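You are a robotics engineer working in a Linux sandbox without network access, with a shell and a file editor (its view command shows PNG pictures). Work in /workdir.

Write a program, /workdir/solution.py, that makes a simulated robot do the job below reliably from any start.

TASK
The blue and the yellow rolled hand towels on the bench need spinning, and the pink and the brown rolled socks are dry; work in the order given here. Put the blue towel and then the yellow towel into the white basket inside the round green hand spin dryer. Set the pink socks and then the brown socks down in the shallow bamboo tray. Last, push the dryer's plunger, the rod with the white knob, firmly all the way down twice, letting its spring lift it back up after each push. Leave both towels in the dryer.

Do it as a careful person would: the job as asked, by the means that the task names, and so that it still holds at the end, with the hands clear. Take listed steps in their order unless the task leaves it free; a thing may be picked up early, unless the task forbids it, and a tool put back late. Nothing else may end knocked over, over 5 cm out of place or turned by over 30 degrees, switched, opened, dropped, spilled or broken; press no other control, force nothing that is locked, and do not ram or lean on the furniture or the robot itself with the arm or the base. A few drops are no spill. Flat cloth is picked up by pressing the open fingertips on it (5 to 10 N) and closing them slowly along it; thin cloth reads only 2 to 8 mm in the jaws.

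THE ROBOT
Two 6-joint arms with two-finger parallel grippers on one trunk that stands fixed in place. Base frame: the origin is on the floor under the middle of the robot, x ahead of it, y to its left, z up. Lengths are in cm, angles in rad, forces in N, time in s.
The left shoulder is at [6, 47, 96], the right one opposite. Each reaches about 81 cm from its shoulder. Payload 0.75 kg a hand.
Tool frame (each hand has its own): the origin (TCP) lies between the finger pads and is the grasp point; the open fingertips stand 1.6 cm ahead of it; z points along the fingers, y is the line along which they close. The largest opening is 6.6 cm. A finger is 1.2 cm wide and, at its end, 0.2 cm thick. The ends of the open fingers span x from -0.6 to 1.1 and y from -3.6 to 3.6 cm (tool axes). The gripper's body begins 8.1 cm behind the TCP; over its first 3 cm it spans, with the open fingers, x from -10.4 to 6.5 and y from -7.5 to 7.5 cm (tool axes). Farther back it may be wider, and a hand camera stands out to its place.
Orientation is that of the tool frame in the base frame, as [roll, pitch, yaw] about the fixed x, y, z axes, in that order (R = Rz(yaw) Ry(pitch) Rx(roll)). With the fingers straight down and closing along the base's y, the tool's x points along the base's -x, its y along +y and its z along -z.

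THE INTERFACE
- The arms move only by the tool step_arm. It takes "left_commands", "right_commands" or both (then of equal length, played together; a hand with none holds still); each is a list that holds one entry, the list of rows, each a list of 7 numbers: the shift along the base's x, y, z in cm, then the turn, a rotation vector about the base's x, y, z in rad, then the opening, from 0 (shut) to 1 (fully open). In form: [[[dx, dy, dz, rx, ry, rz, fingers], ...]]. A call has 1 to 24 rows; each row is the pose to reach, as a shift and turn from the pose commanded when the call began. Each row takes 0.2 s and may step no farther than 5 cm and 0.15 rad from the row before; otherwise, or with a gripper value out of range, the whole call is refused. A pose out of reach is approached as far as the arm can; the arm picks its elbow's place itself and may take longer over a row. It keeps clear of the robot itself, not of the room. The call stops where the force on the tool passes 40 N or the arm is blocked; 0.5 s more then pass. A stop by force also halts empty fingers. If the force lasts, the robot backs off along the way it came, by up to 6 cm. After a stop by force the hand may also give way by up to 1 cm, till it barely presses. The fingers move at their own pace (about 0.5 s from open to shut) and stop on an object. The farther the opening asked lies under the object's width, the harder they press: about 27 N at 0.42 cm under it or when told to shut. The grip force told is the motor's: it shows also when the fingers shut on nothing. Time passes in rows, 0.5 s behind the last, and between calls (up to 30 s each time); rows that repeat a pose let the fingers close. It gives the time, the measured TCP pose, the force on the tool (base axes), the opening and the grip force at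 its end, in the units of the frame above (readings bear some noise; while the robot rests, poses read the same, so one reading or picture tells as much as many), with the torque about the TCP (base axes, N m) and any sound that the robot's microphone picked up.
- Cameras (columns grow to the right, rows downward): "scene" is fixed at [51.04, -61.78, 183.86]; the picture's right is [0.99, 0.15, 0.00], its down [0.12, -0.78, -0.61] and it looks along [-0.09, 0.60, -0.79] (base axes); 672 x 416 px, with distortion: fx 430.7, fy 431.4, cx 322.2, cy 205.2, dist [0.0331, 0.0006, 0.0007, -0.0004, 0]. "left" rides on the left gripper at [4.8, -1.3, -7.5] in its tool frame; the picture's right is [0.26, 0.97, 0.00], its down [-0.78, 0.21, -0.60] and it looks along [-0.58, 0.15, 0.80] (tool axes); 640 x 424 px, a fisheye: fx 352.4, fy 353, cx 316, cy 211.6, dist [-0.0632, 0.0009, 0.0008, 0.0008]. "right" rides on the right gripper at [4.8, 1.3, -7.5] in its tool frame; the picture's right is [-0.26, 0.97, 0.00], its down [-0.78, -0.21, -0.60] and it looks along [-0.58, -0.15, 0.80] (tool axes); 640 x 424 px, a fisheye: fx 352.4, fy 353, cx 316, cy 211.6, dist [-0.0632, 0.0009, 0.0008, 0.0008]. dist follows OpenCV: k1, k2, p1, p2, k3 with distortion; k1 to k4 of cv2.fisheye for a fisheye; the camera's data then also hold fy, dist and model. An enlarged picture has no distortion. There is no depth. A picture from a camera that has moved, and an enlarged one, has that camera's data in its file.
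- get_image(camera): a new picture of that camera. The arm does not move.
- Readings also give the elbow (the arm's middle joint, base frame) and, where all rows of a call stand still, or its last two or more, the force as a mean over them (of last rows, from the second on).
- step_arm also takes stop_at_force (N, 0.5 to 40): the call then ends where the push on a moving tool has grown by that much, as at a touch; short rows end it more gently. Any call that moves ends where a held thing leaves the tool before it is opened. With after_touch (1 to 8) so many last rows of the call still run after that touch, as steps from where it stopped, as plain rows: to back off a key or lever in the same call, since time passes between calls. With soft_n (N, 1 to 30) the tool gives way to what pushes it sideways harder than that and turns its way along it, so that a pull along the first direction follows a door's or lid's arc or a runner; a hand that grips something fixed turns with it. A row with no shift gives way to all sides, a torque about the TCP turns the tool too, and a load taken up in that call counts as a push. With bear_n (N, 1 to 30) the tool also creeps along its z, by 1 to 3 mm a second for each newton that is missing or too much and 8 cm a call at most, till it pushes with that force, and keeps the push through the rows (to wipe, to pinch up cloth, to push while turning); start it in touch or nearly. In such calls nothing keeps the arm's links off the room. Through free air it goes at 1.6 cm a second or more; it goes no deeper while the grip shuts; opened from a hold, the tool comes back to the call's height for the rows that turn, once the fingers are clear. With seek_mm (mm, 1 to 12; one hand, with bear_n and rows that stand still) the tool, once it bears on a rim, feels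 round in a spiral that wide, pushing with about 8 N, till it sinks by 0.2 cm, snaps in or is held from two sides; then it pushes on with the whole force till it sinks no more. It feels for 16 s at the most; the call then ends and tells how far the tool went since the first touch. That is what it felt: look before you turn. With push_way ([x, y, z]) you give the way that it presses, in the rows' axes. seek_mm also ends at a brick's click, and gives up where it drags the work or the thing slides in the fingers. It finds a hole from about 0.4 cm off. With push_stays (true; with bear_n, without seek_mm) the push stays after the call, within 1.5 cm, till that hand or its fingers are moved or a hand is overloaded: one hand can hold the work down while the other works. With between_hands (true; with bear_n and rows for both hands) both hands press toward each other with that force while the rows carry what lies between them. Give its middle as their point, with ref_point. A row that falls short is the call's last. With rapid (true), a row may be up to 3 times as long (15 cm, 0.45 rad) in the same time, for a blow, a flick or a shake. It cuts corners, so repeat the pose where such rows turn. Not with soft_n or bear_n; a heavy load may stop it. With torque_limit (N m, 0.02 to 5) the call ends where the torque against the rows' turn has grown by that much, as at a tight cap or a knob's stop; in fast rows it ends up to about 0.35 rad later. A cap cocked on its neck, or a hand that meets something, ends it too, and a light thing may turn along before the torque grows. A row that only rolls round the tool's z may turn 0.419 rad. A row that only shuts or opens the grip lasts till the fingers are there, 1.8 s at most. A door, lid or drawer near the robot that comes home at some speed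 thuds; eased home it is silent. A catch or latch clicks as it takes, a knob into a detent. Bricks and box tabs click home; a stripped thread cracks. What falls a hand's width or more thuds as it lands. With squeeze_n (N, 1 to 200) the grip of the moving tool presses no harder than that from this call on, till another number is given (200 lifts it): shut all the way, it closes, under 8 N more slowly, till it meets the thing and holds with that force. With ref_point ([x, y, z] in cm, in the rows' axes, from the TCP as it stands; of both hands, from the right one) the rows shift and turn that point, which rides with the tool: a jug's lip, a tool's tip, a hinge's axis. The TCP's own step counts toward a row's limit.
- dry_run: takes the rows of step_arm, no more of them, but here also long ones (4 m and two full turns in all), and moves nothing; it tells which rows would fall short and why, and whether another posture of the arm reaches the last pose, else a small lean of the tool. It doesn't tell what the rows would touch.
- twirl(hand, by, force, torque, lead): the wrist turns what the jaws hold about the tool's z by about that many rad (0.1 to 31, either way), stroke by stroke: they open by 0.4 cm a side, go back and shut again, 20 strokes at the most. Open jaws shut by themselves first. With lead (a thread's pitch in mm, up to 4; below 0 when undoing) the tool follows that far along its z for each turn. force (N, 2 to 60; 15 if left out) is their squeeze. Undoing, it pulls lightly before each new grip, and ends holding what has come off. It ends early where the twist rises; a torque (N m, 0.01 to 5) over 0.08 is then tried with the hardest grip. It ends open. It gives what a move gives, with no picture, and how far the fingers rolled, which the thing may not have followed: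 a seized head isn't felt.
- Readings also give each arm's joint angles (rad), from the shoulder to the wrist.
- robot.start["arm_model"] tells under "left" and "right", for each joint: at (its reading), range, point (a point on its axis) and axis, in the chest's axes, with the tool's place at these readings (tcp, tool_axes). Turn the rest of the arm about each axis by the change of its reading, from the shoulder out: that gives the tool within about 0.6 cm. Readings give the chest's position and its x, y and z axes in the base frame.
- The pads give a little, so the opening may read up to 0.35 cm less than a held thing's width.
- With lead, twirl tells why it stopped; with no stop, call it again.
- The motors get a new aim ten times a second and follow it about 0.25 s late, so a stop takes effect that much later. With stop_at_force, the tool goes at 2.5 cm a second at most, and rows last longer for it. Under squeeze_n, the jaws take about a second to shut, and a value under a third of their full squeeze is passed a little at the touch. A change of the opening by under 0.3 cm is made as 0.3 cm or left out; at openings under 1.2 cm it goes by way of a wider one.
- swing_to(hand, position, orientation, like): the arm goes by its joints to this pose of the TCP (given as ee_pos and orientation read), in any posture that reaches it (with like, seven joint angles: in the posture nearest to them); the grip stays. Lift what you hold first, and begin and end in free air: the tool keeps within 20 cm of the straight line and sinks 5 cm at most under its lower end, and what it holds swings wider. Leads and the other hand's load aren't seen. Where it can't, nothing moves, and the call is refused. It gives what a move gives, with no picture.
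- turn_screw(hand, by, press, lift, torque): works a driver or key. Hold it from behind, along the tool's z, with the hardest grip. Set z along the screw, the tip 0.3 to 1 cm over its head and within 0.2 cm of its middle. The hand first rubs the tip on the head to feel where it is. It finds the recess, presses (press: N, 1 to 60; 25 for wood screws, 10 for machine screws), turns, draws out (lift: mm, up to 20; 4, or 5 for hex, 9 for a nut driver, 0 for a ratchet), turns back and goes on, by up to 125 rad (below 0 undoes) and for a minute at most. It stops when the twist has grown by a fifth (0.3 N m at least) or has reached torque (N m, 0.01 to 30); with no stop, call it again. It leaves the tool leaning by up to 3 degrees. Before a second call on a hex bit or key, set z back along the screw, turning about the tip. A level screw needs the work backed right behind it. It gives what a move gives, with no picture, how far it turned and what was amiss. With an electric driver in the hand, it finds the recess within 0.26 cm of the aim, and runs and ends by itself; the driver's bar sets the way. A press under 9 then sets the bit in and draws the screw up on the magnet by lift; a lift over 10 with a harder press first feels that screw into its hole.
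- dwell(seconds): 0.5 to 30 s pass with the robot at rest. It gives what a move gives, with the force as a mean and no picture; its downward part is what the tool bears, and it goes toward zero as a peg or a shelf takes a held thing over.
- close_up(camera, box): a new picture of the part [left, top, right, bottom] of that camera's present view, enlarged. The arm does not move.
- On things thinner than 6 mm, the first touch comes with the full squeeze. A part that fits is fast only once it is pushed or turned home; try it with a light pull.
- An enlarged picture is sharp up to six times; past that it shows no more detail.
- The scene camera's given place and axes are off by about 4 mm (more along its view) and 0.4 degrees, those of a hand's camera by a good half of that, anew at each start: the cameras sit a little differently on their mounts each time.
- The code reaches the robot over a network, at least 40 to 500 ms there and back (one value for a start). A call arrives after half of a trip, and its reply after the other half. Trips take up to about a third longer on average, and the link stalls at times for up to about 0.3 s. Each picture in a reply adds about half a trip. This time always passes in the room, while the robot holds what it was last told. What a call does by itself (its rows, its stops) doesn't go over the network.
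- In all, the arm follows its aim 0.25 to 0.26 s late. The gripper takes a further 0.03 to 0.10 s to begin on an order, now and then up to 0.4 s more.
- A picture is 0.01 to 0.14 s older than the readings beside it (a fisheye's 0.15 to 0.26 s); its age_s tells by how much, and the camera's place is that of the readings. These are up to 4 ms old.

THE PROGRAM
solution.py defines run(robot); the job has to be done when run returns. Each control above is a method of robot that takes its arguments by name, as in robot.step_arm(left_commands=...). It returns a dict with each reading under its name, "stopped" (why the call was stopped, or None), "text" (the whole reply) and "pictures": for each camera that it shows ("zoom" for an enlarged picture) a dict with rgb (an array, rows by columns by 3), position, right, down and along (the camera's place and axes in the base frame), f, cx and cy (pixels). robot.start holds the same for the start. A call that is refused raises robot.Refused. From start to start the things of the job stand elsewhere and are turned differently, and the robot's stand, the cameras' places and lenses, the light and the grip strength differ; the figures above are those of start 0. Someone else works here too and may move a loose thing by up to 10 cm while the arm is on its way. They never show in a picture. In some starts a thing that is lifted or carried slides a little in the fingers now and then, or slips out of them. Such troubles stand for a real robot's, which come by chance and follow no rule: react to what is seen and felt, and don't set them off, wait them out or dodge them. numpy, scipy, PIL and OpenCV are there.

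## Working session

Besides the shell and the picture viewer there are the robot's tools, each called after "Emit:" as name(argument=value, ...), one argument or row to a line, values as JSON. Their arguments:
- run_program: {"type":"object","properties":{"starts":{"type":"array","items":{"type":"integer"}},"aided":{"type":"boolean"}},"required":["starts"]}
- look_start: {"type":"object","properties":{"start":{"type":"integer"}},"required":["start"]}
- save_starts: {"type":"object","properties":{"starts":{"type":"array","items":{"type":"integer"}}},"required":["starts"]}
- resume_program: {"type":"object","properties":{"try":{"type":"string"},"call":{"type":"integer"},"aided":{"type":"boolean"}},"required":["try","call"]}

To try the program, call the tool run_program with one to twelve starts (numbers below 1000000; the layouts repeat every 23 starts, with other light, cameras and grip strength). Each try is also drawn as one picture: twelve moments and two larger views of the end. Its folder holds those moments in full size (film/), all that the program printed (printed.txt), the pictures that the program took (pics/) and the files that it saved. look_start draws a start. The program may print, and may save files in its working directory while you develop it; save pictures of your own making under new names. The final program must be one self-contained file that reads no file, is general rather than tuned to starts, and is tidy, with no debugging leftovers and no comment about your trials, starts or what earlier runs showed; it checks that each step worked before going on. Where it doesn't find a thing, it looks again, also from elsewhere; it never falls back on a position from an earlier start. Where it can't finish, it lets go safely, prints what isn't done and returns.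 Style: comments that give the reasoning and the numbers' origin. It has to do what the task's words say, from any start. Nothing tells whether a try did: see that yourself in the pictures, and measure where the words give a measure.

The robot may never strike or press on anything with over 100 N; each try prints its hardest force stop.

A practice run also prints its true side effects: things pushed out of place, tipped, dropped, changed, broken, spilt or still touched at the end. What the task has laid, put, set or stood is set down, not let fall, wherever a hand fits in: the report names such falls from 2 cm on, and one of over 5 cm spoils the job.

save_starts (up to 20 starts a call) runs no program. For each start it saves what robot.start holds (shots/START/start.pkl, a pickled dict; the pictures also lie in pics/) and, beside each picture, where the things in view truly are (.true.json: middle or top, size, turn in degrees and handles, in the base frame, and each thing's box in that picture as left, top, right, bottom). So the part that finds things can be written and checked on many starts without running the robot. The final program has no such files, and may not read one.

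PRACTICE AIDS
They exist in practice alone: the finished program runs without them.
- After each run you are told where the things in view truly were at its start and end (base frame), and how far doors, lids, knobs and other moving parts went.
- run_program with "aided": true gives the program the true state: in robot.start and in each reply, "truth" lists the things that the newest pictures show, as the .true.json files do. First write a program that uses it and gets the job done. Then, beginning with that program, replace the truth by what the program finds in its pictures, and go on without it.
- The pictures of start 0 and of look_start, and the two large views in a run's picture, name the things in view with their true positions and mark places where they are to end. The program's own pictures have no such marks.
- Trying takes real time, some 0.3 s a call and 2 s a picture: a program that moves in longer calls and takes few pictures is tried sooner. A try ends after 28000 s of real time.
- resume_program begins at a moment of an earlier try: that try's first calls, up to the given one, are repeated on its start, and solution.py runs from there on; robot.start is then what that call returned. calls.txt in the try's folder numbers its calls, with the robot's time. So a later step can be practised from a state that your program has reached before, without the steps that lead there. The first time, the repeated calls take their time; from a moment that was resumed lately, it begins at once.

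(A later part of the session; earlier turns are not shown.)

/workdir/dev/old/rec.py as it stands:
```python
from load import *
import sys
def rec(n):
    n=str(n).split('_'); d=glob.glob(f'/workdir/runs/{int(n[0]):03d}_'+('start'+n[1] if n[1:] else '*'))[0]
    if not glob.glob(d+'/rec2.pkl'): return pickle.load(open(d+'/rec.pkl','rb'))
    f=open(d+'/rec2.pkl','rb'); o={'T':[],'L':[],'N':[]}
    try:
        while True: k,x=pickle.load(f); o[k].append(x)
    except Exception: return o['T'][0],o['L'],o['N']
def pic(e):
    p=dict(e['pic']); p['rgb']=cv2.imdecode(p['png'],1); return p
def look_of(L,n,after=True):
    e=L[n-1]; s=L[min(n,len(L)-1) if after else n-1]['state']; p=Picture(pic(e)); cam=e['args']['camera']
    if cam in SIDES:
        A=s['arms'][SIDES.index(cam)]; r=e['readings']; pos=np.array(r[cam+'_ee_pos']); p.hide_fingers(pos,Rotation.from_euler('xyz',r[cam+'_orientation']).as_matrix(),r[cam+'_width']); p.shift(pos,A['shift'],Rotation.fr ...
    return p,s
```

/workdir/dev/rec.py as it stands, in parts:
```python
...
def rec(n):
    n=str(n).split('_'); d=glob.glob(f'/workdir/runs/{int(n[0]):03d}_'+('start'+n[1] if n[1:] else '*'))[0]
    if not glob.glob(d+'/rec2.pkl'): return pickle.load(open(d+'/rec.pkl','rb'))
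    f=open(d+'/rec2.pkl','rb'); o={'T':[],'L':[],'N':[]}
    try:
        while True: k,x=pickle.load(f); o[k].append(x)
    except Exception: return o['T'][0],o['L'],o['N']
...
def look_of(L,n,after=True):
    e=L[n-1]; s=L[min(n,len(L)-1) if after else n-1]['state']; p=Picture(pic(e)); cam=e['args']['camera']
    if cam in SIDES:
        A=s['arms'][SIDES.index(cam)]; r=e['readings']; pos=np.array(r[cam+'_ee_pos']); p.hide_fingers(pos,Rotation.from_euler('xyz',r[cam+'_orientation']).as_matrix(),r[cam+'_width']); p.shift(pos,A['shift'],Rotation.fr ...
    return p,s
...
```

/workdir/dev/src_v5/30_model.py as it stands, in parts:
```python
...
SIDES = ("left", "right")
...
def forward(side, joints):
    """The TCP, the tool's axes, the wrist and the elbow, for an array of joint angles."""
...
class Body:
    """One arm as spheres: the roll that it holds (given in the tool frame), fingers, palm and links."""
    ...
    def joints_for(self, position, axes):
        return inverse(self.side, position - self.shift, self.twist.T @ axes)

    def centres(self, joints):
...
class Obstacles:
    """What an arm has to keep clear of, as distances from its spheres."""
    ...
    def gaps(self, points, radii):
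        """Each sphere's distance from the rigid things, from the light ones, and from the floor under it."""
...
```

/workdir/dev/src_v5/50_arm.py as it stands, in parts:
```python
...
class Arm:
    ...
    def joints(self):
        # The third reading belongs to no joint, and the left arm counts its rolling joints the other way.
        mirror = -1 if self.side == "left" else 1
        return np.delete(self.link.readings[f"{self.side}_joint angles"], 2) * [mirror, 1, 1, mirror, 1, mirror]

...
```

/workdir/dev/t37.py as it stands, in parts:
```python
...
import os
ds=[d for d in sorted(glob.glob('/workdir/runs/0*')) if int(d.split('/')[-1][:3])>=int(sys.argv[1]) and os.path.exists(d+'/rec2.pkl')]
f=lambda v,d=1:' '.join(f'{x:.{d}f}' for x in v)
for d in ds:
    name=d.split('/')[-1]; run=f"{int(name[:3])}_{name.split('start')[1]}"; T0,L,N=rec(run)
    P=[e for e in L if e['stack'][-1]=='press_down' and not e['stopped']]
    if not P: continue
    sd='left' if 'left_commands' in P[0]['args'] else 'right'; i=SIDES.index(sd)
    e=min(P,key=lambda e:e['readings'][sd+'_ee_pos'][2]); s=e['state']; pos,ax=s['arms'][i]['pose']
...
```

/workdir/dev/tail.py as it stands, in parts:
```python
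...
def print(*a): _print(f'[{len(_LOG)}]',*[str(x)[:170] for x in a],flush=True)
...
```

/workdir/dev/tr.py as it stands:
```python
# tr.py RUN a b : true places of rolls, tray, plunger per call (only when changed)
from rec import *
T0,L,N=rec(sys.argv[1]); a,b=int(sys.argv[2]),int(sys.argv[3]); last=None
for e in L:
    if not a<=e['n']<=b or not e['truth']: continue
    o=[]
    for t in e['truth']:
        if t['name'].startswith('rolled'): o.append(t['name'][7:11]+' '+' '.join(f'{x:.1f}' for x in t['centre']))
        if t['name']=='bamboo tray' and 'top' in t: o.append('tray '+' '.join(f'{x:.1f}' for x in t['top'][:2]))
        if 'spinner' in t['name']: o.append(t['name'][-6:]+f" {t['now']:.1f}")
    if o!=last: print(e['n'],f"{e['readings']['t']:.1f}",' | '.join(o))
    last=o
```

```bash
cd /workdir/dev; cat ../runs/017_start85/printed.txt; python r.py 17_85 38 125 v | cut -c1-190; python tr.py 17_85 1 125 | cut -c1-80 | awk '{k=$3$4$5$6$8$9$10$11; if(k!=l)print; l=k}' | tail -30
```

```text
[35] deliver yellow: the yellow roll is no longer there
[62] deliver yellow: the yellow roll lies otherwise than planned
[73] deliver yellow: the fingers don't get round the yellow roll
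[85] deliver yellow: the fingers don't get round the yellow roll
[96] deliver yellow: the fingers don't get round the yellow roll
[206] Done.
38 76s _run_code/recover/set_fingers rx1 at 27.5 -48.7 115.9 w6.6 F 7 -1 3
39 76s locate/glance/scene_picture
      plan_view c2.2  pos 45.0 6.2 105.2
      plan_view c4.7  pos 40.5 -0.4 109.6
40 79s travel/travel_to/travel lx8 at 45.0 5.9 104.8 w6.6 F 1 -1 -7
41 79s inspect/look/hand_picture l shift -0.8 -0.4 0.0 twist -1.7 -0.6 -3.7 pi(50.9 28.9) ye(60.7 5.6) unsure=
      plan_release c195.1 -5.50 2.14 1.75 -0.56 -1.00 -0.50 pos 49.1 -13.1 92.8
      plan_release c3.0 1.95 -0.24 -2.43 0.17 -0.45 -0.27 pos 56.6 -15.4 92.8
      plan_grasp c2.1 -0.08 -0.41 0.05 0.56 0.57 pos 60.7 5.5 87.8
      plan_grasp c2.7 -0.09 0.39 -0.05 0.68 -0.57 pos 60.7 5.6 87.9
      plan_grasp c117.4 -0.18 0.80 -4.75 1.00 0.99 pos 56.0 4.8 88.5
      plan_grasp c66.0 0.45 0.74 4.75 1.00 -1.21 pos 56.0 4.8 88.5
42 86s travel/travel_to/travel lx15 at 50.5 6.3 99.8 w6.6 F 2 -3 6
43 89s travel/travel_to/travel lx15 at 55.1 8.4 95.2 w6.6 F 1 -1 6
44 89s look_again/look/hand_picture l shift -0.9 -0.1 0.0 twist -6.5 -1.1 -2.0 ye(60.8 5.9)
      plan_grasp c2.2 -0.08 -0.41 -0.05 0.55 0.65 pos 60.8 5.7 87.8
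45 91s deliver/pick/move_to lx4 at 57.9 7.0 91.1 w6.6 F -17 17 -1
46 91s look_again/look/hand_picture l shift -1.1 -0.3 0.0 twist -6.7 -1.1 -2.7 ye(61.0 5.9)
      plan_grasp c2.3 -0.09 -0.43 -0.08 0.54 0.67 pos 60.9 5.7 87.8
47 94s pick/settle_at/move_to lx5 at 61.1 5.8 88.0 w6.6 F -21 19 1
48 95s deliver/pick/move_to lx2 at 61.1 6.2 87.1 w6.6 F 23 -23 -4
49 97s deliver/pick/set_fingers lx1 at 61.0 6.2 86.9 w1.5 F 8 -9 0
50 99s deliver/pick/move_to lx6 at 54.4 8.6 94.5 w1.6 F 15 -14 -3
      plan_release c165.7 -5.50 2.18 -1.49 0.60 1.00 -0.06 pos 48.9 -13.0 93.0
      plan_relay c11.1 -12.00 -0.41 3.37 0.60 0.34 -0.44 -0.38 1.53 -1.00 pos 50.7 7.3 87.9
51 105s travel/travel_to/travel lx13 at 52.1 8.0 95.1 w1.2 F -15 12 -4
52 109s travel/travel_to/travel lx13 at 50.2 7.7 95.8 w1.2 F 3 -2 5
53 109s put_down/glance/scene_picture
54 109s put_down/look/hand_picture l shift -0.6 0.8 0.0 twist -2.2 -2.9 -0.3 pi(51.2 29.3)
      plan_relay c8.3 -12.00 1.24 3.48 0.53 0.37 -0.41 -0.31 1.92 -1.00 pos 50.7 8.9 87.9
55 111s lay_down/travel_to/travel lx3 at 50.6 8.8 91.9 w1.2 F -27 14 -3
56 113s lay_down/settle_at/move_to lx4 at 50.7 9.0 88.0 w1.2 F 5 -2 4
57 114s put_down/lay_down/set_fingers lx1 at 50.7 9.1 87.7 w5.2 F -22 12 1
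58 115s put_down/lay_down/move_to lx5 at 50.7 9.1 91.7 w5.2 F 0 0 -8
59 115s locate/glance/scene_picture
      plan_release c201.4 -5.50 4.88 2.28 0.19 -0.89 -0.19 pos 49.2 -10.3 92.8
      plan_release c3.0 2.13 -0.48 -2.42 0.18 -0.45 0.39 pos 56.8 -15.6 92.8
      plan_grasp c0.3 -0.01 0.10 0.12 0.25 -0.36 pos 50.6 8.6 87.4
      plan_grasp c0.2 -0.01 -0.13 -0.10 0.23 0.31 pos 50.6 8.6 87.3
      plan_grasp c3.8 0.00 -0.31 2.39 0.38 -1.05 pos 48.4 7.9 87.5
      plan_grasp c5.1 -0.09 0.62 -2.44 0.57 0.86 pos 48.3 8.2 88.1
      plan_release c11.4 2.62 0.70 -2.65 -0.03 -0.54 -0.38 pos 55.2 -15.6 93.0
      plan_release c30.9 1.74 -2.88 -1.89 0.44 -0.25 0.60 pos 57.0 -15.7 93.1
60 124s travel/go_home/travel lx15 at 29.6 47.6 115.9 w5.2 F 10 -1 10
61 130s travel/travel_to/travel rx18 at 40.7 3.6 92.2 w6.6 F -9 -17 2
62 130s look_again/look/hand_picture r shift -1.9 -2.1 0.0 twist 7.4 6.6 -1.2 ye(52.1 5.6)
63 131s _run_code/recover/set_fingers lx1 at 29.4 47.8 115.8 w5.2 F 7 -2 5
64 132s _run_code/recover/set_fingers rx1 at 41.1 3.1 92.1 w6.6 F -8 -14 3
65 133s _run_code/recover/move_to rx1 at 41.1 3.1 92.1 w6.6 F -7 -13 2
66 133s locate/glance/scene_picture
      plan_release c204.3 -5.28 5.50 2.14 -0.57 -0.99 0.30 pos 49.3 -9.7 92.8
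      plan_release c0.9 1.65 -0.68 -2.51 0.18 -0.28 -0.36 pos 56.3 -15.8 92.8
      plan_grasp c2.1 0.01 -0.33 1.75 0.60 0.30 pos 53.6 6.5 87.7
      plan_grasp c2.5 -0.03 0.37 1.56 0.72 -0.02 pos 50.7 4.8 87.9
      plan_grasp c6.4 0.06 -0.69 -2.54 0.59 0.86 pos 50.1 4.0 88.2
      plan_grasp c6.6 -0.07 0.66 2.39 0.74 -1.02 pos 50.2 4.1 88.3
      plan_release c25.4 -0.13 -2.57 -2.16 0.16 -0.18 0.38 pos 55.9 -15.6 93.2
      plan_release c9.9 2.71 0.05 3.39 -0.00 -0.57 0.11 pos 55.1 -15.7 93.3
67 137s travel/travel_to/travel rx8 at 41.2 3.1 92.5 w6.6 F -6 -22 4
68 137s look_again/look/hand_picture r shift -2.1 -1.5 0.0 twist 4.3 9.4 0.8 ye(52.7 7.2)
      plan_grasp c6.1 -0.05 0.61 2.07 0.74 -1.01 pos 51.1 5.8 88.2
69 140s deliver/pick/move_to rx5 at 46.4 4.9 90.5 w6.6 F -11 -21 6
70 140s look_again/look/hand_picture r shift -2.1 -1.4 0.0 twist 3.7 9.6 0.9 ye(52.6 7.5)
      plan_grasp c5.7 -0.05 0.59 1.73 0.72 -1.01 pos 51.4 6.2 88.1
71 142s pick/settle_at/move_to rx5 at 50.8 6.9 89.5 w6.5 F -16 -20 12
72 143s pick/settle_at/move_to rx2 at 50.9 7.0 89.5 w6.4 F -7 1 16
73 144s pick/settle_at/move_to rx2 at 51.0 6.9 89.5 w6.5 F -16 -14 20
74 145s _run_code/recover/set_fingers lx1 at 29.4 47.8 115.8 w5.2 F 4 -0 1
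75 146s _run_code/recover/set_fingers rx1 at 51.0 6.8 89.4 w6.5 F -15 -11 21
76 148s _run_code/recover/move_to rx5 at 48.4 3.9 89.6 w6.5 F 14 20 -2
77 148s locate/glance/scene_picture
      plan_release c190.1 -5.49 2.15 -1.38 0.60 0.95 -0.60 pos 49.1 -13.1 92.8
      plan_release c0.5 1.13 -0.39 -2.50 0.11 -0.22 0.48 pos 55.8 -15.6 92.8
      plan_grasp c0.9 -0.05 -0.26 0.05 0.42 0.41 pos 52.6 7.6 87.5
      plan_grasp c1.3 -0.06 0.25 -0.04 0.52 -0.40 pos 52.6 7.6 87.6
      plan_grasp c5.3 0.09 -0.63 -1.92 0.63 0.86 pos 51.3 6.1 88.1
      plan_grasp c5.6 -0.01 0.58 0.98 0.70 -1.01 pos 52.0 6.7 88.1
      plan_release c22.0 -1.84 -1.67 -2.51 0.01 -0.09 -0.41 pos 54.4 -15.7 93.2
      plan_release c4.7 2.48 0.29 3.35 0.01 -0.54 -0.05 pos 56.2 -15.1 93.3
78 153s travel/travel_to/travel rx3 at 43.0 4.2 90.9 w6.6 F 10 19 -7
79 153s look_again/look/hand_picture r shift -1.9 -1.1 0.0 twist 3.5 9.9 0.8 ye(52.5 6.8)
      plan_grasp c6.0 -0.03 0.64 0.84 0.71 -0.96 pos 52.1 6.0 88.2
80 156s deliver/pick/move_to rx5 at 47.5 4.7 91.1 w6.6 F -11 -22 4
81 156s look_again/look/hand_picture r shift -1.9 -1.3 0.0 twist 3.8 9.9 0.6 ye(51.7 6.4)
      plan_grasp c5.5 -0.04 0.65 0.81 0.73 -0.94 pos 51.2 5.6 88.2
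82 157s deliver/pick/move_to rx1 at 46.8 4.8 90.6 w6.6 F -10 -22 5
83 159s pick/settle_at/move_to rx5 at 50.7 6.6 89.7 w6.5 F -16 -22 11
84 160s pick/settle_at/move_to rx2 at 50.7 6.4 89.5 w6.5 F 7 26 14
85 161s pick/settle_at/move_to rx2 at 50.8 6.3 89.6 w6.5 F 10 30 17
86 162s _run_code/recover/set_fingers lx1 at 29.4 47.8 115.9 w5.2 F 3 -0 0
87 163s _run_code/recover/set_fingers rx1 at 50.8 6.2 89.6 w6.5 F 0 14 18
88 164s _run_code/recover/move_to rx6 at 48.3 3.3 89.7 w6.5 F 14 20 -0
89 164s locate/glance/scene_picture
      plan_release c204.3 -5.29 5.47 2.12 -0.58 -0.96 0.57 pos 49.3 -9.8 92.8
      plan_release c0.5 0.97 -0.72 -2.61 0.13 -0.22 -0.59 pos 55.7 -15.9 92.8
      plan_grasp c1.2 -0.04 -0.30 0.29 0.53 0.28 pos 51.9 6.6 87.6
      plan_grasp c1.5 -0.04 0.30 -0.06 0.60 -0.23 pos 51.7 6.5 87.7
      plan_grasp c4.8 0.01 -0.65 -1.05 0.62 0.85 pos 51.1 5.4 88.2
      plan_grasp c5.5 -0.03 0.65 0.76 0.77 -0.93 pos 51.3 5.7 88.3
      plan_release c19.7 -1.93 -1.51 -2.53 0.01 -0.04 -0.29 pos 53.6 -16.1 93.2
      plan_release c2.8 2.31 0.37 3.50 0.03 -0.48 -0.14 pos 56.3 -15.1 93.4
90 170s travel/travel_to/travel rx3 at 42.3 4.0 91.9 w6.6 F 9 21 -6
91 170s look_again/look/hand_picture r shift -2.0 -1.1 0.0 twist 4.0 10.7 0.8 ye(51.7 5.6)
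      plan_grasp c7.0 -0.04 0.65 0.16 0.83 -0.80 pos 51.8 5.3 88.3
92 173s deliver/pick/move_to rx6 at 48.0 4.5 91.0 w6.6 F -13 -22 4
93 173s look_again/look/hand_picture r shift -1.9 -1.1 0.0 twist 4.4 10.7 0.9 ye(51.5 5.4)
      plan_grasp c6.5 -0.05 0.67 0.07 0.85 -0.85 pos 51.6 5.2 88.4
94 175s pick/settle_at/move_to rx4 at 51.2 5.8 89.5 w6.5 F -16 -25 9
95 176s pick/settle_at/move_to rx2 at 51.2 5.7 89.4 w6.4 F 2 16 14
96 176s pick/settle_at/move_to rx1 at 51.3 5.8 89.5 w6.4 F -14 -11 18
97 177s _run_code/recover/set_fingers lx1 at 29.3 47.8 115.9 w5.2 F 2 0 1
98 178s _run_code/recover/set_fingers rx1 at 51.3 5.8 89.5 w6.4 F -13 -11 18
99 180s _run_code/recover/move_to rx5 at 48.1 3.4 89.6 w6.6 F 13 20 -4
100 180s locate/glance/scene_picture
      plan_release c204.5 -5.35 5.43 2.16 -0.56 -1.00 -0.36 pos 49.3 -9.8 92.8
      plan_release c0.5 0.94 -0.54 -2.59 0.11 -0.21 -0.48 pos 55.6 -15.7 92.8
      plan_grasp c1.8 -0.02 -0.34 1.05 0.60 0.23 pos 52.3 6.1 87.7
      plan_grasp c2.2 0.03 0.36 -1.11 0.68 -0.03 pos 52.4 6.2 87.8
      plan_grasp c5.5 -0.04 -0.72 -0.70 0.80 0.83 pos 51.1 4.8 88.3
      plan_grasp c6.4 -0.06 0.69 0.19 0.87 -0.87 pos 51.5 5.2 88.4
      plan_release c18.0 -1.88 -1.62 -2.51 0.01 -0.01 0.53 pos 53.4 -16.4 93.4
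      plan_release c1.6 1.90 0.07 3.46 0.06 -0.43 0.44 pos 56.4 -15.1 93.5
      plan_rake c0.0 -0.00 0.69 0.01 -0.05 3.14 0.00 10.00 
      plan_rake c83.6 -1.20 0.43 -0.53 -3.50 2.99 0.25 3.00 
101 188s travel/go_home/travel rx13 at 37.5 -15.3 123.5 w6.6 F 6 10 4
102 192s travel/go_home/travel rx12 at 28.6 -48.2 115.4 w6.6 F -2 2 2
103 195s travel/travel_to/travel lx15 at 48.7 9.1 95.6 w6.6 F -12 11 -1
104 195s look_again/look/hand_picture l shift -0.5 0.9 0.0 twist -4.6 -4.4 1.1 ye(51.4 5.3)
105 195s look_again/look/hand_picture l shift -0.7 0.4 0.0 twist -4.4 -4.2 0.0 ye(51.6 5.6) unsure=ye
      plan_rake c0.0 -0.00 0.69 0.01 -0.05 3.14 0.00 10.00 
106 198s rake/settle_at/move_to lx7 at 52.9 3.5 91.4 w1.4 F -18 15 -2
107 200s rake/settle_at/move_to lx4 at 52.8 3.5 88.6 w1.4 F 4 -4 7
108 203s deliver/rake/move_to lx12 at 46.7 11.9 88.2 w1.4 F 11 -10 0
109 204s deliver/rake/move_to lx5 at 46.5 12.0 93.7 w1.4 F 0 0 -9
110 204s locate/glance/scene_picture ye(48.5 9.9) unsure=
      plan_release c195.3 -5.50 2.14 1.76 -0.55 -1.00 0.45 pos 49.1 -13.1 92.8
      plan_release c0.5 0.89 -0.59 3.49 0.10 -0.22 0.12 pos 55.6 -15.8 92.8
      plan_grasp c0.3 -0.02 -0.16 0.01 0.30 0.23 pos 48.5 9.9 87.4
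      plan_grasp c0.4 -0.02 0.15 0.05 0.36 -0.20 pos 48.4 9.9 87.5
      plan_grasp c1.3 -0.01 -0.02 -0.94 0.11 0.83 pos 47.8 9.3 87.2
      plan_grasp c1.3 -0.00 0.03 0.63 0.20 -0.87 pos 48.0 9.5 87.3
      plan_release c2.1 2.12 -0.20 -3.02 0.04 -0.42 0.55 pos 56.2 -15.5 92.8
      plan_release c18.8 -2.00 -1.69 -2.49 0.01 -0.02 0.32 pos 53.4 -16.3 92.7
111 210s travel/go_home/travel lx14 at 29.1 47.2 115.7 w1.4 F 1 -1 -8
112 217s travel/travel_to/travel rx19 at 42.2 4.9 94.0 w6.6 F 1 5 5
113 217s look_again/look/hand_picture r shift -2.1 -1.2 0.0 twist 5.4 7.4 -0.5 ye(48.5 9.8)
      plan_grasp c1.5 -0.02 0.09 0.63 0.20 -0.89 pos 48.0 9.3 87.3
114 219s deliver/pick/move_to rx4 at 44.6 6.5 90.4 w6.6 F -11 -18 3
115 219s look_again/look/hand_picture r shift -1.8 -1.2 0.0 twist 4.6 6.2 0.1 ye(48.1 9.4)
      plan_grasp c1.3 -0.01 0.08 0.58 0.20 -0.87 pos 47.7 9.1 87.3
116 222s pick/settle_at/move_to rx5 at 47.7 9.0 87.4 w6.6 F -14 -24 3
117 224s deliver/pick/set_fingers rx1 at 47.8 9.0 87.4 w1.5 F -4 -6 4
118 226s deliver/pick/move_to rx6 at 41.7 4.6 92.9 w1.5 F 10 20 -4
      plan_release c2.1 2.09 -0.23 -3.01 0.05 -0.42 -0.31 pos 56.2 -15.5 92.8
119 231s travel/travel_to/travel rx12 at 55.4 -16.1 109.9 w1.5 F -16 -13 -8
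120 231s put_down/glance/scene_picture
121 231s put_down/look/hand_picture r shift -1.9 -1.4 0.0 twist 7.9 2.3 -0.5
      plan_release c2.2 2.12 -0.27 -2.96 0.06 -0.42 -0.31 pos 56.2 -15.5 92.8
122 236s lay_down/travel_to/travel rx8 at 56.4 -15.9 96.8 w1.4 F 4 3 6
123 238s lay_down/settle_at/move_to rx4 at 56.3 -15.2 93.3 w1.4 F -3 -2 6
124 239s put_down/lay_down/set_fingers rx1 at 56.4 -15.2 93.3 w5.1 F 4 3 8
125 240s put_down/lay_down/move_to rx5 at 56.0 -15.4 95.9 w5.2 F -2 -0 -8
49 96.9 hand 53.5 -10.9 92.1 | hand 61.3 5.9 87.2 | sock 51.5 28.7 87.7 | tray 6
50 99.3 hand 53.5 -10.9 92.1 | hand 54.5 8.0 94.3 | sock 51.5 28.7 87.7 | tray 6
51 105.3 hand 53.5 -10.9 92.1 | hand 53.0 7.1 95.6 | sock 51.5 28.7 87.7 | tray 
52 108.6 hand 53.5 -10.9 92.1 | hand 52.2 7.6 95.9 | sock 51.5 28.7 87.7 | tray 
53 108.6 hand 53.5 -10.9 92.1 | hand 52.2 7.6 95.8 | sock 51.5 28.7 87.7 | tray 
54 108.6 hand 53.5 -10.9 92.1 | hand 52.2 7.7 95.7 | sock 51.5 28.7 87.7 | tray 
55 111.4 hand 53.5 -10.9 92.1 | hand 52.0 7.6 91.8 | sock 51.5 28.7 87.7 | tray 
56 112.8 hand 53.5 -10.9 92.1 | hand 52.2 8.0 87.8 | sock 51.5 28.7 87.7 | tray 
57 113.8 hand 53.5 -10.9 92.1 | hand 51.9 8.5 87.3 | sock 51.5 28.7 87.7 | tray 
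58 115.4 hand 53.5 -10.9 92.1 | hand 53.0 6.5 87.2 | sock 51.5 28.7 87.7 | tray 
59 115.4 hand 53.5 -10.9 92.1 | hand 52.8 6.8 87.2 | sock 51.5 28.7 87.7 | tray 
60 123.6 hand 53.5 -10.9 92.1 | hand 52.9 6.6 87.2 | sock 51.5 28.7 87.7 | tray 
76 147.6 hand 53.5 -10.9 92.1 | hand 52.8 6.3 87.2 | sock 51.5 28.7 87.7 | tray 
77 147.6 hand 53.5 -10.9 92.1 | hand 52.8 6.2 87.2 | sock 51.5 28.7 87.7 | tray 
78 153.3 hand 53.5 -10.9 92.1 | hand 52.8 6.3 87.2 | sock 51.5 28.7 87.7 | tray 
88 164.4 hand 53.5 -10.9 92.1 | hand 52.7 5.5 87.2 | sock 51.5 28.7 87.7 | tray 
99 179.9 hand 53.5 -10.9 92.1 | hand 52.7 5.4 87.2 | sock 51.5 28.7 87.7 | tray 
107 199.9 hand 53.5 -10.9 92.1 | hand 52.7 5.4 87.1 | sock 51.5 28.7 87.7 | tray
108 202.9 hand 53.5 -10.9 92.1 | hand 49.4 10.0 87.0 | sock 51.5 28.7 87.7 | tra
109 204.5 hand 53.5 -10.9 92.1 | hand 49.4 9.9 87.2 | sock 51.5 28.7 87.7 | tray
110 204.5 hand 53.5 -10.9 92.1 | hand 49.5 9.9 87.2 | sock 51.5 28.7 87.7 | tray
117 223.9 hand 53.5 -10.9 92.1 | hand 49.3 10.1 87.2 | sock 51.5 28.7 87.7 | tra
118 225.7 hand 53.5 -10.9 92.1 | hand 43.0 5.7 92.6 | sock 51.5 28.7 87.7 | tray
119 231.0 hand 53.5 -10.9 92.1 | hand 56.7 -14.7 109.6 | sock 51.5 28.7 87.7 | t
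120 231.0 hand 53.5 -10.9 92.1 | hand 56.7 -14.7 109.5 | sock 51.5 28.7 87.7 | t
121 231.0 hand 53.5 -10.9 92.1 | hand 56.7 -14.7 109.4 | sock 51.5 28.7 87.7 | t
122 236.3 hand 53.5 -10.9 92.1 | hand 57.6 -14.3 96.3 | sock 51.5 28.7 87.7 | tr
123 237.9 hand 53.6 -11.0 92.0 | hand 57.7 -13.7 93.1 | sock 51.5 28.7 87.7 | tr
124 238.9 hand 53.4 -10.0 92.0 | hand 57.8 -14.0 92.1 | sock 51.5 28.7 87.7 | tr
125 240.5 hand 53.1 -10.4 92.1 | hand 57.7 -13.8 92.1 | sock 51.5 28.7 87.7 | tr
```

```bash
cd /workdir/dev; cat > t39.py <<'EOF'
# t39.py RUN call side : gaps of each sphere at that call
from rec import *
T0,L,N=rec(sys.argv[1]); sd=sys.argv[2]; i=SIDES.index(sd)
for n in map(int,sys.argv[3:]):
    e=L[n-1]; s=e['state']; A=s['arms'][i]
    j=np.delete(e['readings'][sd+'_joint angles'],2)*([-1,1,1,-1,1,-1] if sd=='left' else 1)
    for tw in (A['twist'],np.eye(3)):
        b=Body(SimpleNamespace(side=sd,shift=A['shift'],twist=tw,easy_bend=.9),e['readings'][sd+'_width']); ob=Obstacles(s['tub'],s['plunger'],s['tray'],[],None)
        g=ob.gaps(b.centres(j),b.radii)
        print(n,'joints',j,'z',(tw@forward(sd,j)[1])[:,2]); 
        for nm,x in zip(('rigid','light','floor'),g): k=np.argsort(x)[:4]; print('   ',nm,[(int(a),round(float(x[a]),1)) for a in k])
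EOF
python t39.py 17_85 right 71 73 85 96; python v.py 17_85 3 520 62 68 70 81 93 115
```

```text
71 joints [ 1.07  1.14  0.69 -1.4   0.84  0.9 ] z [ 0.87  0.23 -0.44]
    rigid [(14, 3.0), (13, 3.8), (11, 4.5), (15, 5.1)]
    light [(7, 2.9), (8, 3.0), (9, 3.6), (11, 4.3)]
    floor [(0, 1.5), (1, 1.6), (2, 1.9), (4, 2.0)]
71 joints [ 1.07  1.14  0.69 -1.4   0.84  0.9 ] z [ 0.94  0.19 -0.3 ]
    rigid [(14, 4.0), (13, 4.3), (11, 4.9), (9, 5.5)]
    light [(7, 3.3), (8, 3.5), (9, 4.1), (11, 4.8)]
    floor [(6, 0.9), (24, 0.9), (17, 1.0), (4, 1.2)]
73 joints [ 1.07  1.14  0.69 -1.39  0.83  0.91] z [ 0.87  0.23 -0.44]
    rigid [(14, 2.8), (13, 3.7), (11, 4.4), (15, 4.9)]
    light [(7, 2.8), (8, 2.9), (9, 3.4), (11, 4.2)]
    floor [(0, 1.6), (1, 1.7), (2, 2.0), (24, 2.1)]
73 joints [ 1.07  1.14  0.69 -1.39  0.83  0.91] z [ 0.93  0.19 -0.3 ]
    rigid [(14, 3.8), (13, 4.2), (11, 4.8), (9, 5.4)]
    light [(7, 3.2), (8, 3.4), (9, 3.9), (11, 4.6)]
    floor [(24, 0.9), (6, 1.0), (17, 1.1), (4, 1.2)]
85 joints [ 1.07  1.11  0.73 -1.39  0.86  0.87] z [ 0.87  0.19 -0.45]
    rigid [(14, 2.8), (13, 3.5), (11, 4.1), (9, 4.8)]
    light [(7, 2.6), (8, 2.9), (9, 3.6), (11, 4.5)]
    floor [(0, 1.5), (1, 1.7), (2, 2.0), (4, 2.1)]
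85 joints [ 1.07  1.11  0.73 -1.39  0.86  0.87] z [ 0.94  0.16 -0.31]
    rigid [(14, 3.9), (13, 4.0), (11, 4.5), (9, 5.0)]
    light [(7, 3.1), (8, 3.4), (9, 4.1), (11, 5.0)]
    floor [(6, 1.0), (17, 1.1), (4, 1.2), (1, 1.3)]
96 joints [ 1.06  1.14  0.66 -1.29  0.9   0.68] z [ 0.85  0.17 -0.5 ]
    rigid [(14, 2.5), (13, 3.1), (11, 3.8), (15, 4.4)]
    light [(7, 2.2), (8, 2.5), (9, 3.2), (11, 4.2)]
    floor [(0, 1.3), (1, 1.4), (2, 1.8), (4, 2.1)]
96 joints [ 1.06  1.14  0.66 -1.29  0.9   0.68] z [ 0.93  0.12 -0.35]
    rigid [(13, 3.8), (14, 3.8), (11, 4.3), (9, 4.8)]
    light [(7, 2.7), (8, 3.1), (9, 3.8), (11, 4.7)]
    floor [(17, 0.9), (1, 1.0), (0, 1.0), (6, 1.0)]
```

View /workdir/dev/a.png

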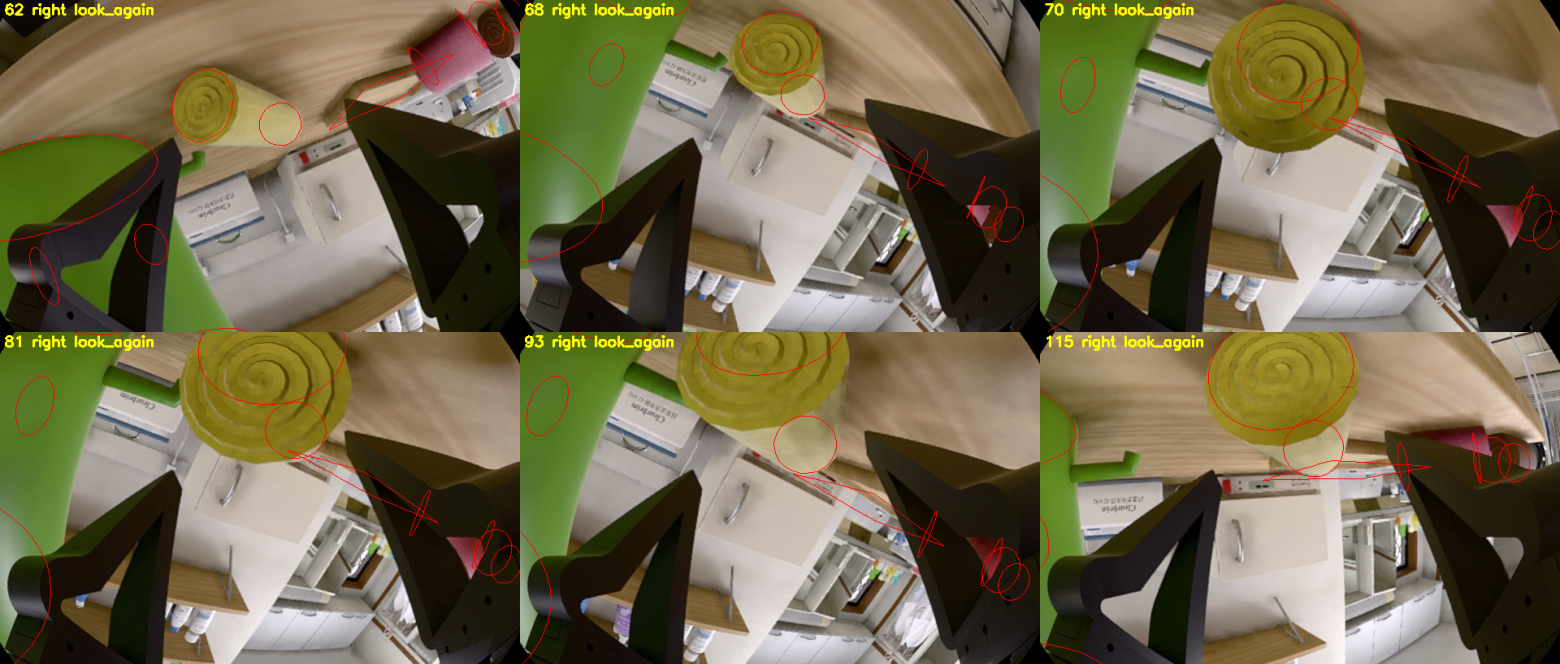

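```bash
cd /workdir/dev; cat > t40.py <<'EOF'
# t40.py FIRST : awkward picks and their outcome
from rec import *
import os
ds=[d for d in sorted(glob.glob('/workdir/runs/0*')) if int(d.split('/')[-1][:3])>=int(sys.argv[1]) and os.path.exists(d+'/rec2.pkl')]
lim=float(sys.argv[2]) if sys.argv[2:] else 2
tot=0
for d in ds:
    name=d.split('/')[-1]; run=f"{int(name[:3])}_{name.split('start')[1]}"; T0,L,N=rec(run)
    for i,e in enumerate(L):
        if e['stack'][-3:]==['pick','settle_at','move_to'] and L[i-1]['stack'][-2]!='settle_at':
            v=[v for n,nm,v in N if nm=='plan_grasp' and n<e['n']][-1]; tot+=1
            k=i
            while L[k+1]['stack'][-2]=='settle_at': k+=1
            sd='left' if 'left_commands' in e['args'] else 'right'; A=L[k]['state']['arms'][SIDES.index(sd)]
            w=[x['readings'][sd+'_width'] for x in L[k+1:k+3] if x['stack'][-2:]==['pick','set_fingers']]
            j=np.delete(L[k]['readings'][sd+'_joint angles'],2)*([-1,1,1,-1,1,-1] if sd=='left' else 1)
            b=Body(SimpleNamespace(side=sd,shift=A['shift'],twist=A['twist'],easy_bend=.9),6.6); q=b.joints_for(*v['pose'])[0]
            fl=b.centres(q)[:,2]-b.radii-85
            if v['cost']>lim or k>i or not w: print(run,e['n'],sd[0],f"c{v['cost']:.1f} lean {v['values'][1]:.2f} pitch {v['values'][4]:.2f} rise {v['values'][3]:.1f} tilt {np.degrees(np.arccos(-v['pose'][1][2,2])):.0f} fing {fl[:14].min():.1f} palm {fl[14:].min():.1f} elbow {q[2]:.2f} dz {A['pose'][0][2]-v['pose'][0][2]:.1f} n{k-i+1} w {w} twist {np.degrees(Rotation.from_matrix(A['twist']).magnitude()):.0f}")
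print(tot)
EOF
python t40.py 13 2
```

```text
13_10 72 l c0.0 lean 0.02 pitch 0.03 rise 0.2 tilt 2 fing 1.2 palm 9.0 elbow 0.99 dz -0.3 n2 w [2.59] twist 1
13_11 31 l c3.1 lean 0.51 pitch 0.30 rise 0.8 tilt 34 fing 0.0 palm 4.9 elbow 0.64 dz 0.0 n1 w [1.48] twist 5
13_17 109 l c0.0 lean 0.01 pitch -0.04 rise 0.2 tilt 2 fing 1.3 palm 9.1 elbow 1.00 dz -0.1 n2 w [2.65] twist 4
14_22 43 l c2.6 lean 0.15 pitch 0.84 rise 0.4 tilt 49 fing 0.9 palm 1.2 elbow 0.79 dz -0.1 n1 w [1.54] twist 1
14_32 29 r c4.5 lean 0.46 pitch -0.69 rise 0.8 tilt 46 fing 0.1 palm 3.6 elbow 1.08 dz 0.1 n1 w [1.52] twist 4
14_35 10 r c2.1 lean 0.40 pitch 0.10 rise 0.7 tilt 23 fing 0.0 palm 6.1 elbow 0.81 dz 0.2 n1 w [1.01] twist 3
14_35 33 l c2.4 lean -0.42 pitch 0.47 rise 0.6 tilt 35 fing 0.1 palm 5.1 elbow 0.73 dz 0.0 n1 w [1.28] twist 3
15_35 40 l c2.4 lean -0.42 pitch 0.48 rise 0.6 tilt 36 fing 0.1 palm 5.0 elbow 0.73 dz 0.0 n1 w [1.3] twist 2
15_50 11 r c0.2 lean -0.07 pitch -0.30 rise 0.2 tilt 18 fing 0.4 palm 7.2 elbow 0.91 dz -0.2 n2 w [1.57] twist 3
15_51 30 r c5.9 lean 0.66 pitch 0.86 rise 0.6 tilt 59 fing 0.1 palm 0.9 elbow 0.81 dz 0.3 n1 w [0.9] twist 3
15_53 33 l c3.5 lean -0.25 pitch -0.92 rise 0.3 tilt 54 fing 0.2 palm 1.4 elbow 0.91 dz 0.2 n1 w [1.73] twist 8
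15_64 10 r c2.4 lean 0.35 pitch -0.50 rise 0.7 tilt 34 fing 0.1 palm 5.3 elbow 0.80 dz -0.0 n1 w [1.5] twist 4
16_70 36 l c0.8 lean 0.01 pitch -0.64 rise 0.3 tilt 37 fing 0.8 palm 4.4 elbow 0.87 dz -0.1 n2 w [0.96] twist 3
16_70 76 l c0.0 lean 0.00 pitch -0.00 rise 0.2 tilt 0 fing 1.3 palm 9.1 elbow 1.31 dz -0.1 n2 w [2.66] twist 3
16_71 10 r c0.8 lean 0.20 pitch -0.34 rise 0.5 tilt 23 fing 0.3 palm 6.7 elbow 0.84 dz -0.5 n2 w [1.48] twist 3
16_72 67 r c1.0 lean 0.16 pitch -0.46 rise 0.2 tilt 28 fing 0.2 palm 5.6 elbow 0.95 dz -0.0 n2 w [1.55] twist 3
16_74 29 r c6.1 lean 0.66 pitch 0.86 rise 0.6 tilt 59 fing 0.1 palm 0.9 elbow 0.73 dz -0.0 n1 w [1.46] twist 4
16_76 41 l c2.9 lean -0.01 pitch -0.99 rise 0.4 tilt 57 fing 1.1 palm 1.2 elbow 0.69 dz -0.1 n1 w [1.58] twist 6
16_78 30 r c3.6 lean 0.39 pitch -0.56 rise 0.7 tilt 39 fing 0.1 palm 4.7 elbow 1.04 dz 0.4 n1 w [1.22] twist 1
17_76 18 r c2.8 lean 0.22 pitch -0.05 rise 0.5 tilt 13 fing 0.2 palm 7.3 elbow 1.02 dz -0.0 n1 w [1.36] twist 2
17_79 18 r c4.1 lean 0.42 pitch -0.76 rise 0.6 tilt 48 fing 0.0 palm 3.0 elbow 0.68 dz 0.3 n1 w [1.61] twist 3
17_80 44 l c2.7 lean 0.46 pitch 0.39 rise 0.7 tilt 34 fing 0.0 palm 5.1 elbow 0.73 dz 0.1 n1 w [1.3] twist 5
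17_81 10 r c2.2 lean 0.40 pitch 0.09 rise 0.7 tilt 24 fing 0.1 palm 6.1 elbow 0.80 dz 0.1 n1 w [1.49] twist 4
17_81 32 l c2.4 lean -0.42 pitch 0.48 rise 0.6 tilt 36 fing 0.1 palm 5.0 elbow 0.73 dz 0.3 n1 w [1.56] twist 1
17_82 28 r c2.5 lean 0.21 pitch -0.91 rise 0.2 tilt 53 fing 0.3 palm 1.4 elbow 0.75 dz 0.2 n1 w [1.49] twist 8
17_83 19 r c2.4 lean 0.13 pitch 0.15 rise 0.3 tilt 11 fing 0.4 palm 7.7 elbow 1.16 dz 0.2 n1 w [1.46] twist 4
17_85 13 r c2.7 lean 0.33 pitch -0.81 rise 0.5 tilt 49 fing 0.1 palm 2.6 elbow 0.77 dz 0.4 n1 w [0.77] twist 10
17_85 47 l c2.3 lean -0.43 pitch 0.67 rise 0.5 tilt 44 fing 0.2 palm 3.4 elbow 0.79 dz 0.2 n1 w [1.54] twist 7
17_85 71 r c5.7 lean 0.59 pitch -1.01 rise 0.7 tilt 64 fing 0.1 palm 0.9 elbow 0.70 dz 1.4 n3 w [] twist 10
17_85 83 r c5.5 lean 0.65 pitch -0.94 rise 0.7 tilt 62 fing 0.0 palm 1.4 elbow 0.73 dz 1.4 n3 w [] twist 11
17_85 94 r c6.5 lean 0.67 pitch -0.85 rise 0.8 tilt 59 fing 0.0 palm 1.9 elbow 0.67 dz 1.1 n3 w [] twist 12
17_86 97 r c2.1 lean -0.10 pitch -0.97 rise 0.2 tilt 56 fing 0.6 palm 1.3 elbow 0.81 dz 0.3 n3 w [2.1] twist 6
17_87 11 r c2.9 lean 0.41 pitch -0.52 rise 0.8 tilt 37 fing 0.1 palm 5.1 elbow 0.81 dz 0.1 n2 w [1.33] twist 6
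233
```

```bash
cd /workdir/dev; cat ../runs/017_start86/printed.txt; python r.py 17_86 52 100 | cut -c1-150 | grep -v recover; python tr.py 17_86 40 100 | cut -c1-60 | awk '{k=$3$4$5$6$8$9$10$11; if(k!=l)print; l=k}' | tail -8; python v.py 17_86 3 520 64 64m 72 72m 88 95
```

```text
[64] deliver yellow: the yellow roll is no longer there
[72] deliver yellow: the yellow roll is no longer there
[80] deliver yellow: the yellow roll is no longer there
[88] deliver yellow: the yellow roll is no longer there
[117] deliver pink: the pink roll lies otherwise than planned
[187] pump : the plunger's knob isn't seen at its rest
[200] Done.
52 140s travel/travel_to/travel lx7 at 47.7 7.6 96.0 w1.4 F 15 -18 -1
53 140s put_down/glance/scene_picture
54 140s put_down/look/hand_picture l shift -0.5 -0.4 0.0 twist 0.9 -1.4 0.4
55 144s lay_down/travel_to/travel lx4 at 47.4 7.6 92.0 w1.4 F 2 -3 6
56 146s lay_down/settle_at/move_to lx4 at 47.4 7.6 87.9 w1.4 F 2 -3 6
57 148s put_down/lay_down/set_fingers lx1 at 47.3 7.7 87.6 w5.2 F -5 7 -0
58 150s put_down/lay_down/move_to lx5 at 47.5 7.5 91.3 w5.2 F -0 1 -8
59 150s locate/glance/scene_picture
60 159s travel/go_home/travel lx15 at 29.5 46.7 115.7 w5.2 F 12 0 9
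61 165s travel/travel_to/travel rx18 at 38.2 4.6 92.6 w6.6 F -7 -20 2
62 165s look_again/look/hand_picture r shift -1.1 -2.4 0.0 twist -2.0 4.7 0.1 ye(47.5 7.9)
63 169s deliver/pick/move_to rx3 at 42.2 6.4 90.5 w6.6 F -9 -21 3
64 169s look_again/look/hand_picture r shift -1.2 -2.2 0.0 twist -1.1 4.6 0.1 unsure=ye
68 174s locate/glance/scene_picture ye(48.1 7.1) unsure=
69 179s travel/travel_to/travel rx2 at 38.8 4.8 93.5 w6.6 F -6 -21 2
70 179s look_again/look/hand_picture r shift -0.9 -2.5 0.0 twist -1.3 4.8 0.1 ye(48.1 7.5)
71 183s deliver/pick/move_to rx4 at 42.2 6.0 90.4 w6.6 F -9 -21 2
72 183s look_again/look/hand_picture r shift -1.0 -2.3 0.0 twist -0.5 4.6 0.2 unsure=ye
76 189s locate/glance/scene_picture ye(48.1 7.1) unsure=
77 193s travel/travel_to/travel rx1 at 38.7 4.9 93.4 w6.6 F -7 -21 1
78 193s look_again/look/hand_picture r shift -0.7 -2.6 0.0 twist -1.1 5.1 0.2 ye(48.0 7.5)
79 196s deliver/pick/move_to rx4 at 42.2 6.0 90.5 w6.6 F -8 -21 3
80 196s look_again/look/hand_picture r shift -0.8 -2.4 0.0 twist -0.3 4.9 0.2 unsure=ye
84 202s locate/glance/scene_picture ye(48.2 7.1) unsure=
85 207s travel/travel_to/travel rx1 at 38.5 4.9 93.2 w6.6 F -6 -21 1
86 207s look_again/look/hand_picture r shift -0.6 -2.6 0.0 twist -1.0 5.1 0.2 ye(48.1 7.5)
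87 211s deliver/pick/move_to rx4 at 42.4 6.1 90.6 w6.6 F -10 -21 3
88 211s look_again/look/hand_picture r shift -0.7 -2.4 0.0 twist -0.3 4.9 0.2 unsure=ye
92 217s locate/glance/scene_picture ye(48.1 7.0) unsure=
93 222s travel/travel_to/travel rx1 at 38.5 5.0 93.2 w6.6 F -8 -21 1
94 222s look_again/look/hand_picture r shift -0.5 -2.6 0.0 twist -0.9 5.2 0.4 ye(48.1 7.6)
95 226s deliver/pick/move_to rx4 at 42.3 6.0 90.9 w6.6 F -4 -8 4
96 226s look_again/look/hand_picture r shift -0.6 -2.6 0.0 twist -1.0 5.5 0.0 ye(48.0 7.3)
97 229s pick/settle_at/move_to rx5 at 46.2 7.4 87.7 w6.6 F -14 -25 7
98 231s pick/settle_at/move_to rx1 at 46.3 7.4 87.6 w6.5 F 1 18 8
99 232s pick/settle_at/move_to rx1 at 46.4 7.3 87.6 w6.5 F -7 2 10
100 235s deliver/pick/set_fingers rx1 at 47.1 6.6 87.5 w2.1 F -14 -22 10
50 132.3 hand 55.0 -17.2 92.1 | hand 71.7 24.7 87.2 | sock 5
51 134.7 hand 55.0 -17.2 92.1 | hand 64.7 23.4 93.8 | sock 5
52 139.8 hand 55.0 -17.2 92.1 | hand 48.9 8.5 95.9 | sock 56
53 139.8 hand 55.0 -17.2 92.1 | hand 48.8 8.5 95.9 | sock 56
55 144.4 hand 55.0 -17.2 92.1 | hand 48.5 8.0 92.0 | sock 56
56 146.2 hand 55.0 -17.2 92.1 | hand 48.5 7.9 87.9 | sock 56
57 148.1 hand 55.0 -17.2 92.1 | hand 48.8 8.1 87.2 | sock 56
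100 235.4 hand 55.0 -17.2 92.1 | hand 49.1 7.5 87.2 | sock 5Traceback (most recent call last):
  File "/workdir/dev/v.py", line 10, in <module>
    e=L[n-1]; s=L[min(n,len(L)-1)]['state']; p=Picture(pic(e)); cam=e['args']['camera']
                                                       ~~~^^^
  File "/workdir/dev/rec.py", line 11, in pic
    p=dict(e['pic']); p['rgb']=cv2.imdecode(p['png'],1); return p
           ~^^^^^^^
KeyError: 'pic'
```

View /workdir/dev/a.png

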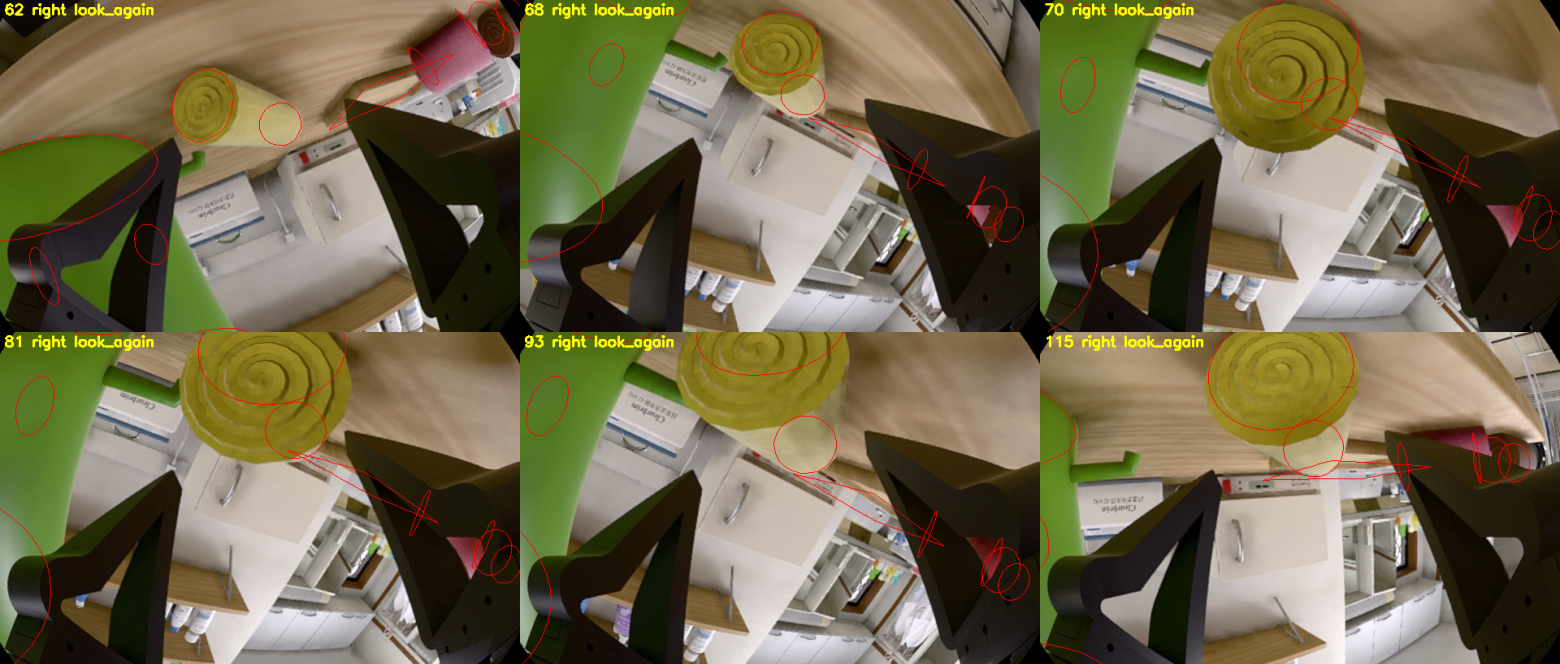

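```bash
cd /workdir/dev; python v.py 17_86 3 520 62 64 64m 96 187 187m; python t26.py 17_86 yellow 64 72 96
```

```text
64 expected [47.49  7.93 87.1 ] -172.0118914573994 cam [33.4   5.9  91.69]
  blob 3200 area 3 rays 90
      [40.35  0.74 -4.61] [0.01 0.68 0.   0.74] 0.05
  blob 2621 area 13 rays 76
      [49.82  7.63 -2.95] [0.12 0.62 0.   0.88] 0.07
      [49.88  7.64  0.19] [0.12 0.65 0.   0.88] 0.07
      [58.92  5.65  0.86] [0.26 0.49 0.01 0.86] 0.12
      [58.92  5.65  0.86] [0.26 0.49 0.01 0.86] 0.12
      [58.92  5.65  0.86] [0.26 0.49 0.01 0.86] 0.12
  blob 974 area 1 rays 76
      [41.61  1.87 -4.53] [0.01 0.64 0.   0.75] 0.02
  blob 89 area 15101 rays 0
  blob 73 area 0 rays 0
72 expected [48.12  7.54 87.1 ] -168.83864930820056 cam [33.3   5.73 91.06]
  blob 1351 area 1 rays 83
      [39.03  0.6  -4.56] [0.01 0.54 0.   0.84] 0.04
  blob 587 area 8 rays 56
      [52.91  3.64 -1.48] [0.   0.57 0.   0.9 ] 0.05
      [54.02  3.91  1.78] [0.   0.59 0.   0.89] 0.06
      [54.72  4.12  2.11] [0.   0.69 0.   0.88] 0.06
      [53.83  3.88  1.78] [0.   0.6  0.   0.89] 0.06
      [91.61 13.32  2.42] [0.28 0.69 0.01 0.96] 0.14
  blob 518 area 1 rays 0
  blob 265 area 1 rays 0
  blob 110 area 0 rays 37
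      [47.68  7.25 -2.91] [0.   0.9  0.   0.92] 0.01
  blob 103 area 1 rays 0
  blob 65 area 8202 rays 0
  blob 63 area 0 rays 25
      [47.38  5.36 -3.47] [0.   0.83 0.   0.9 ] 0.01
96 expected [48.05  7.58 87.1 ] -168.8682377159268 cam [33.37  5.67 91.4 ]
  blob 24685 area 26 rays 85
      [48.12  7.41 -2.92] [0.98 0.02 0.05 0.7 ] 0.06
      [48.11  7.41  0.22] [0.98 0.02 0.05 0.7 ] 0.06
      [44.29  6.46  0.91] [0.42 0.51 0.08 0.48] 0.15
      [44.27  6.5   0.94] [0.43 0.5  0.08 0.48] 0.15
      [38.47  8.14  2.74] [0.14 0.02 0.07 0.57] 0.08
  blob 124 area 18413 rays 0
```

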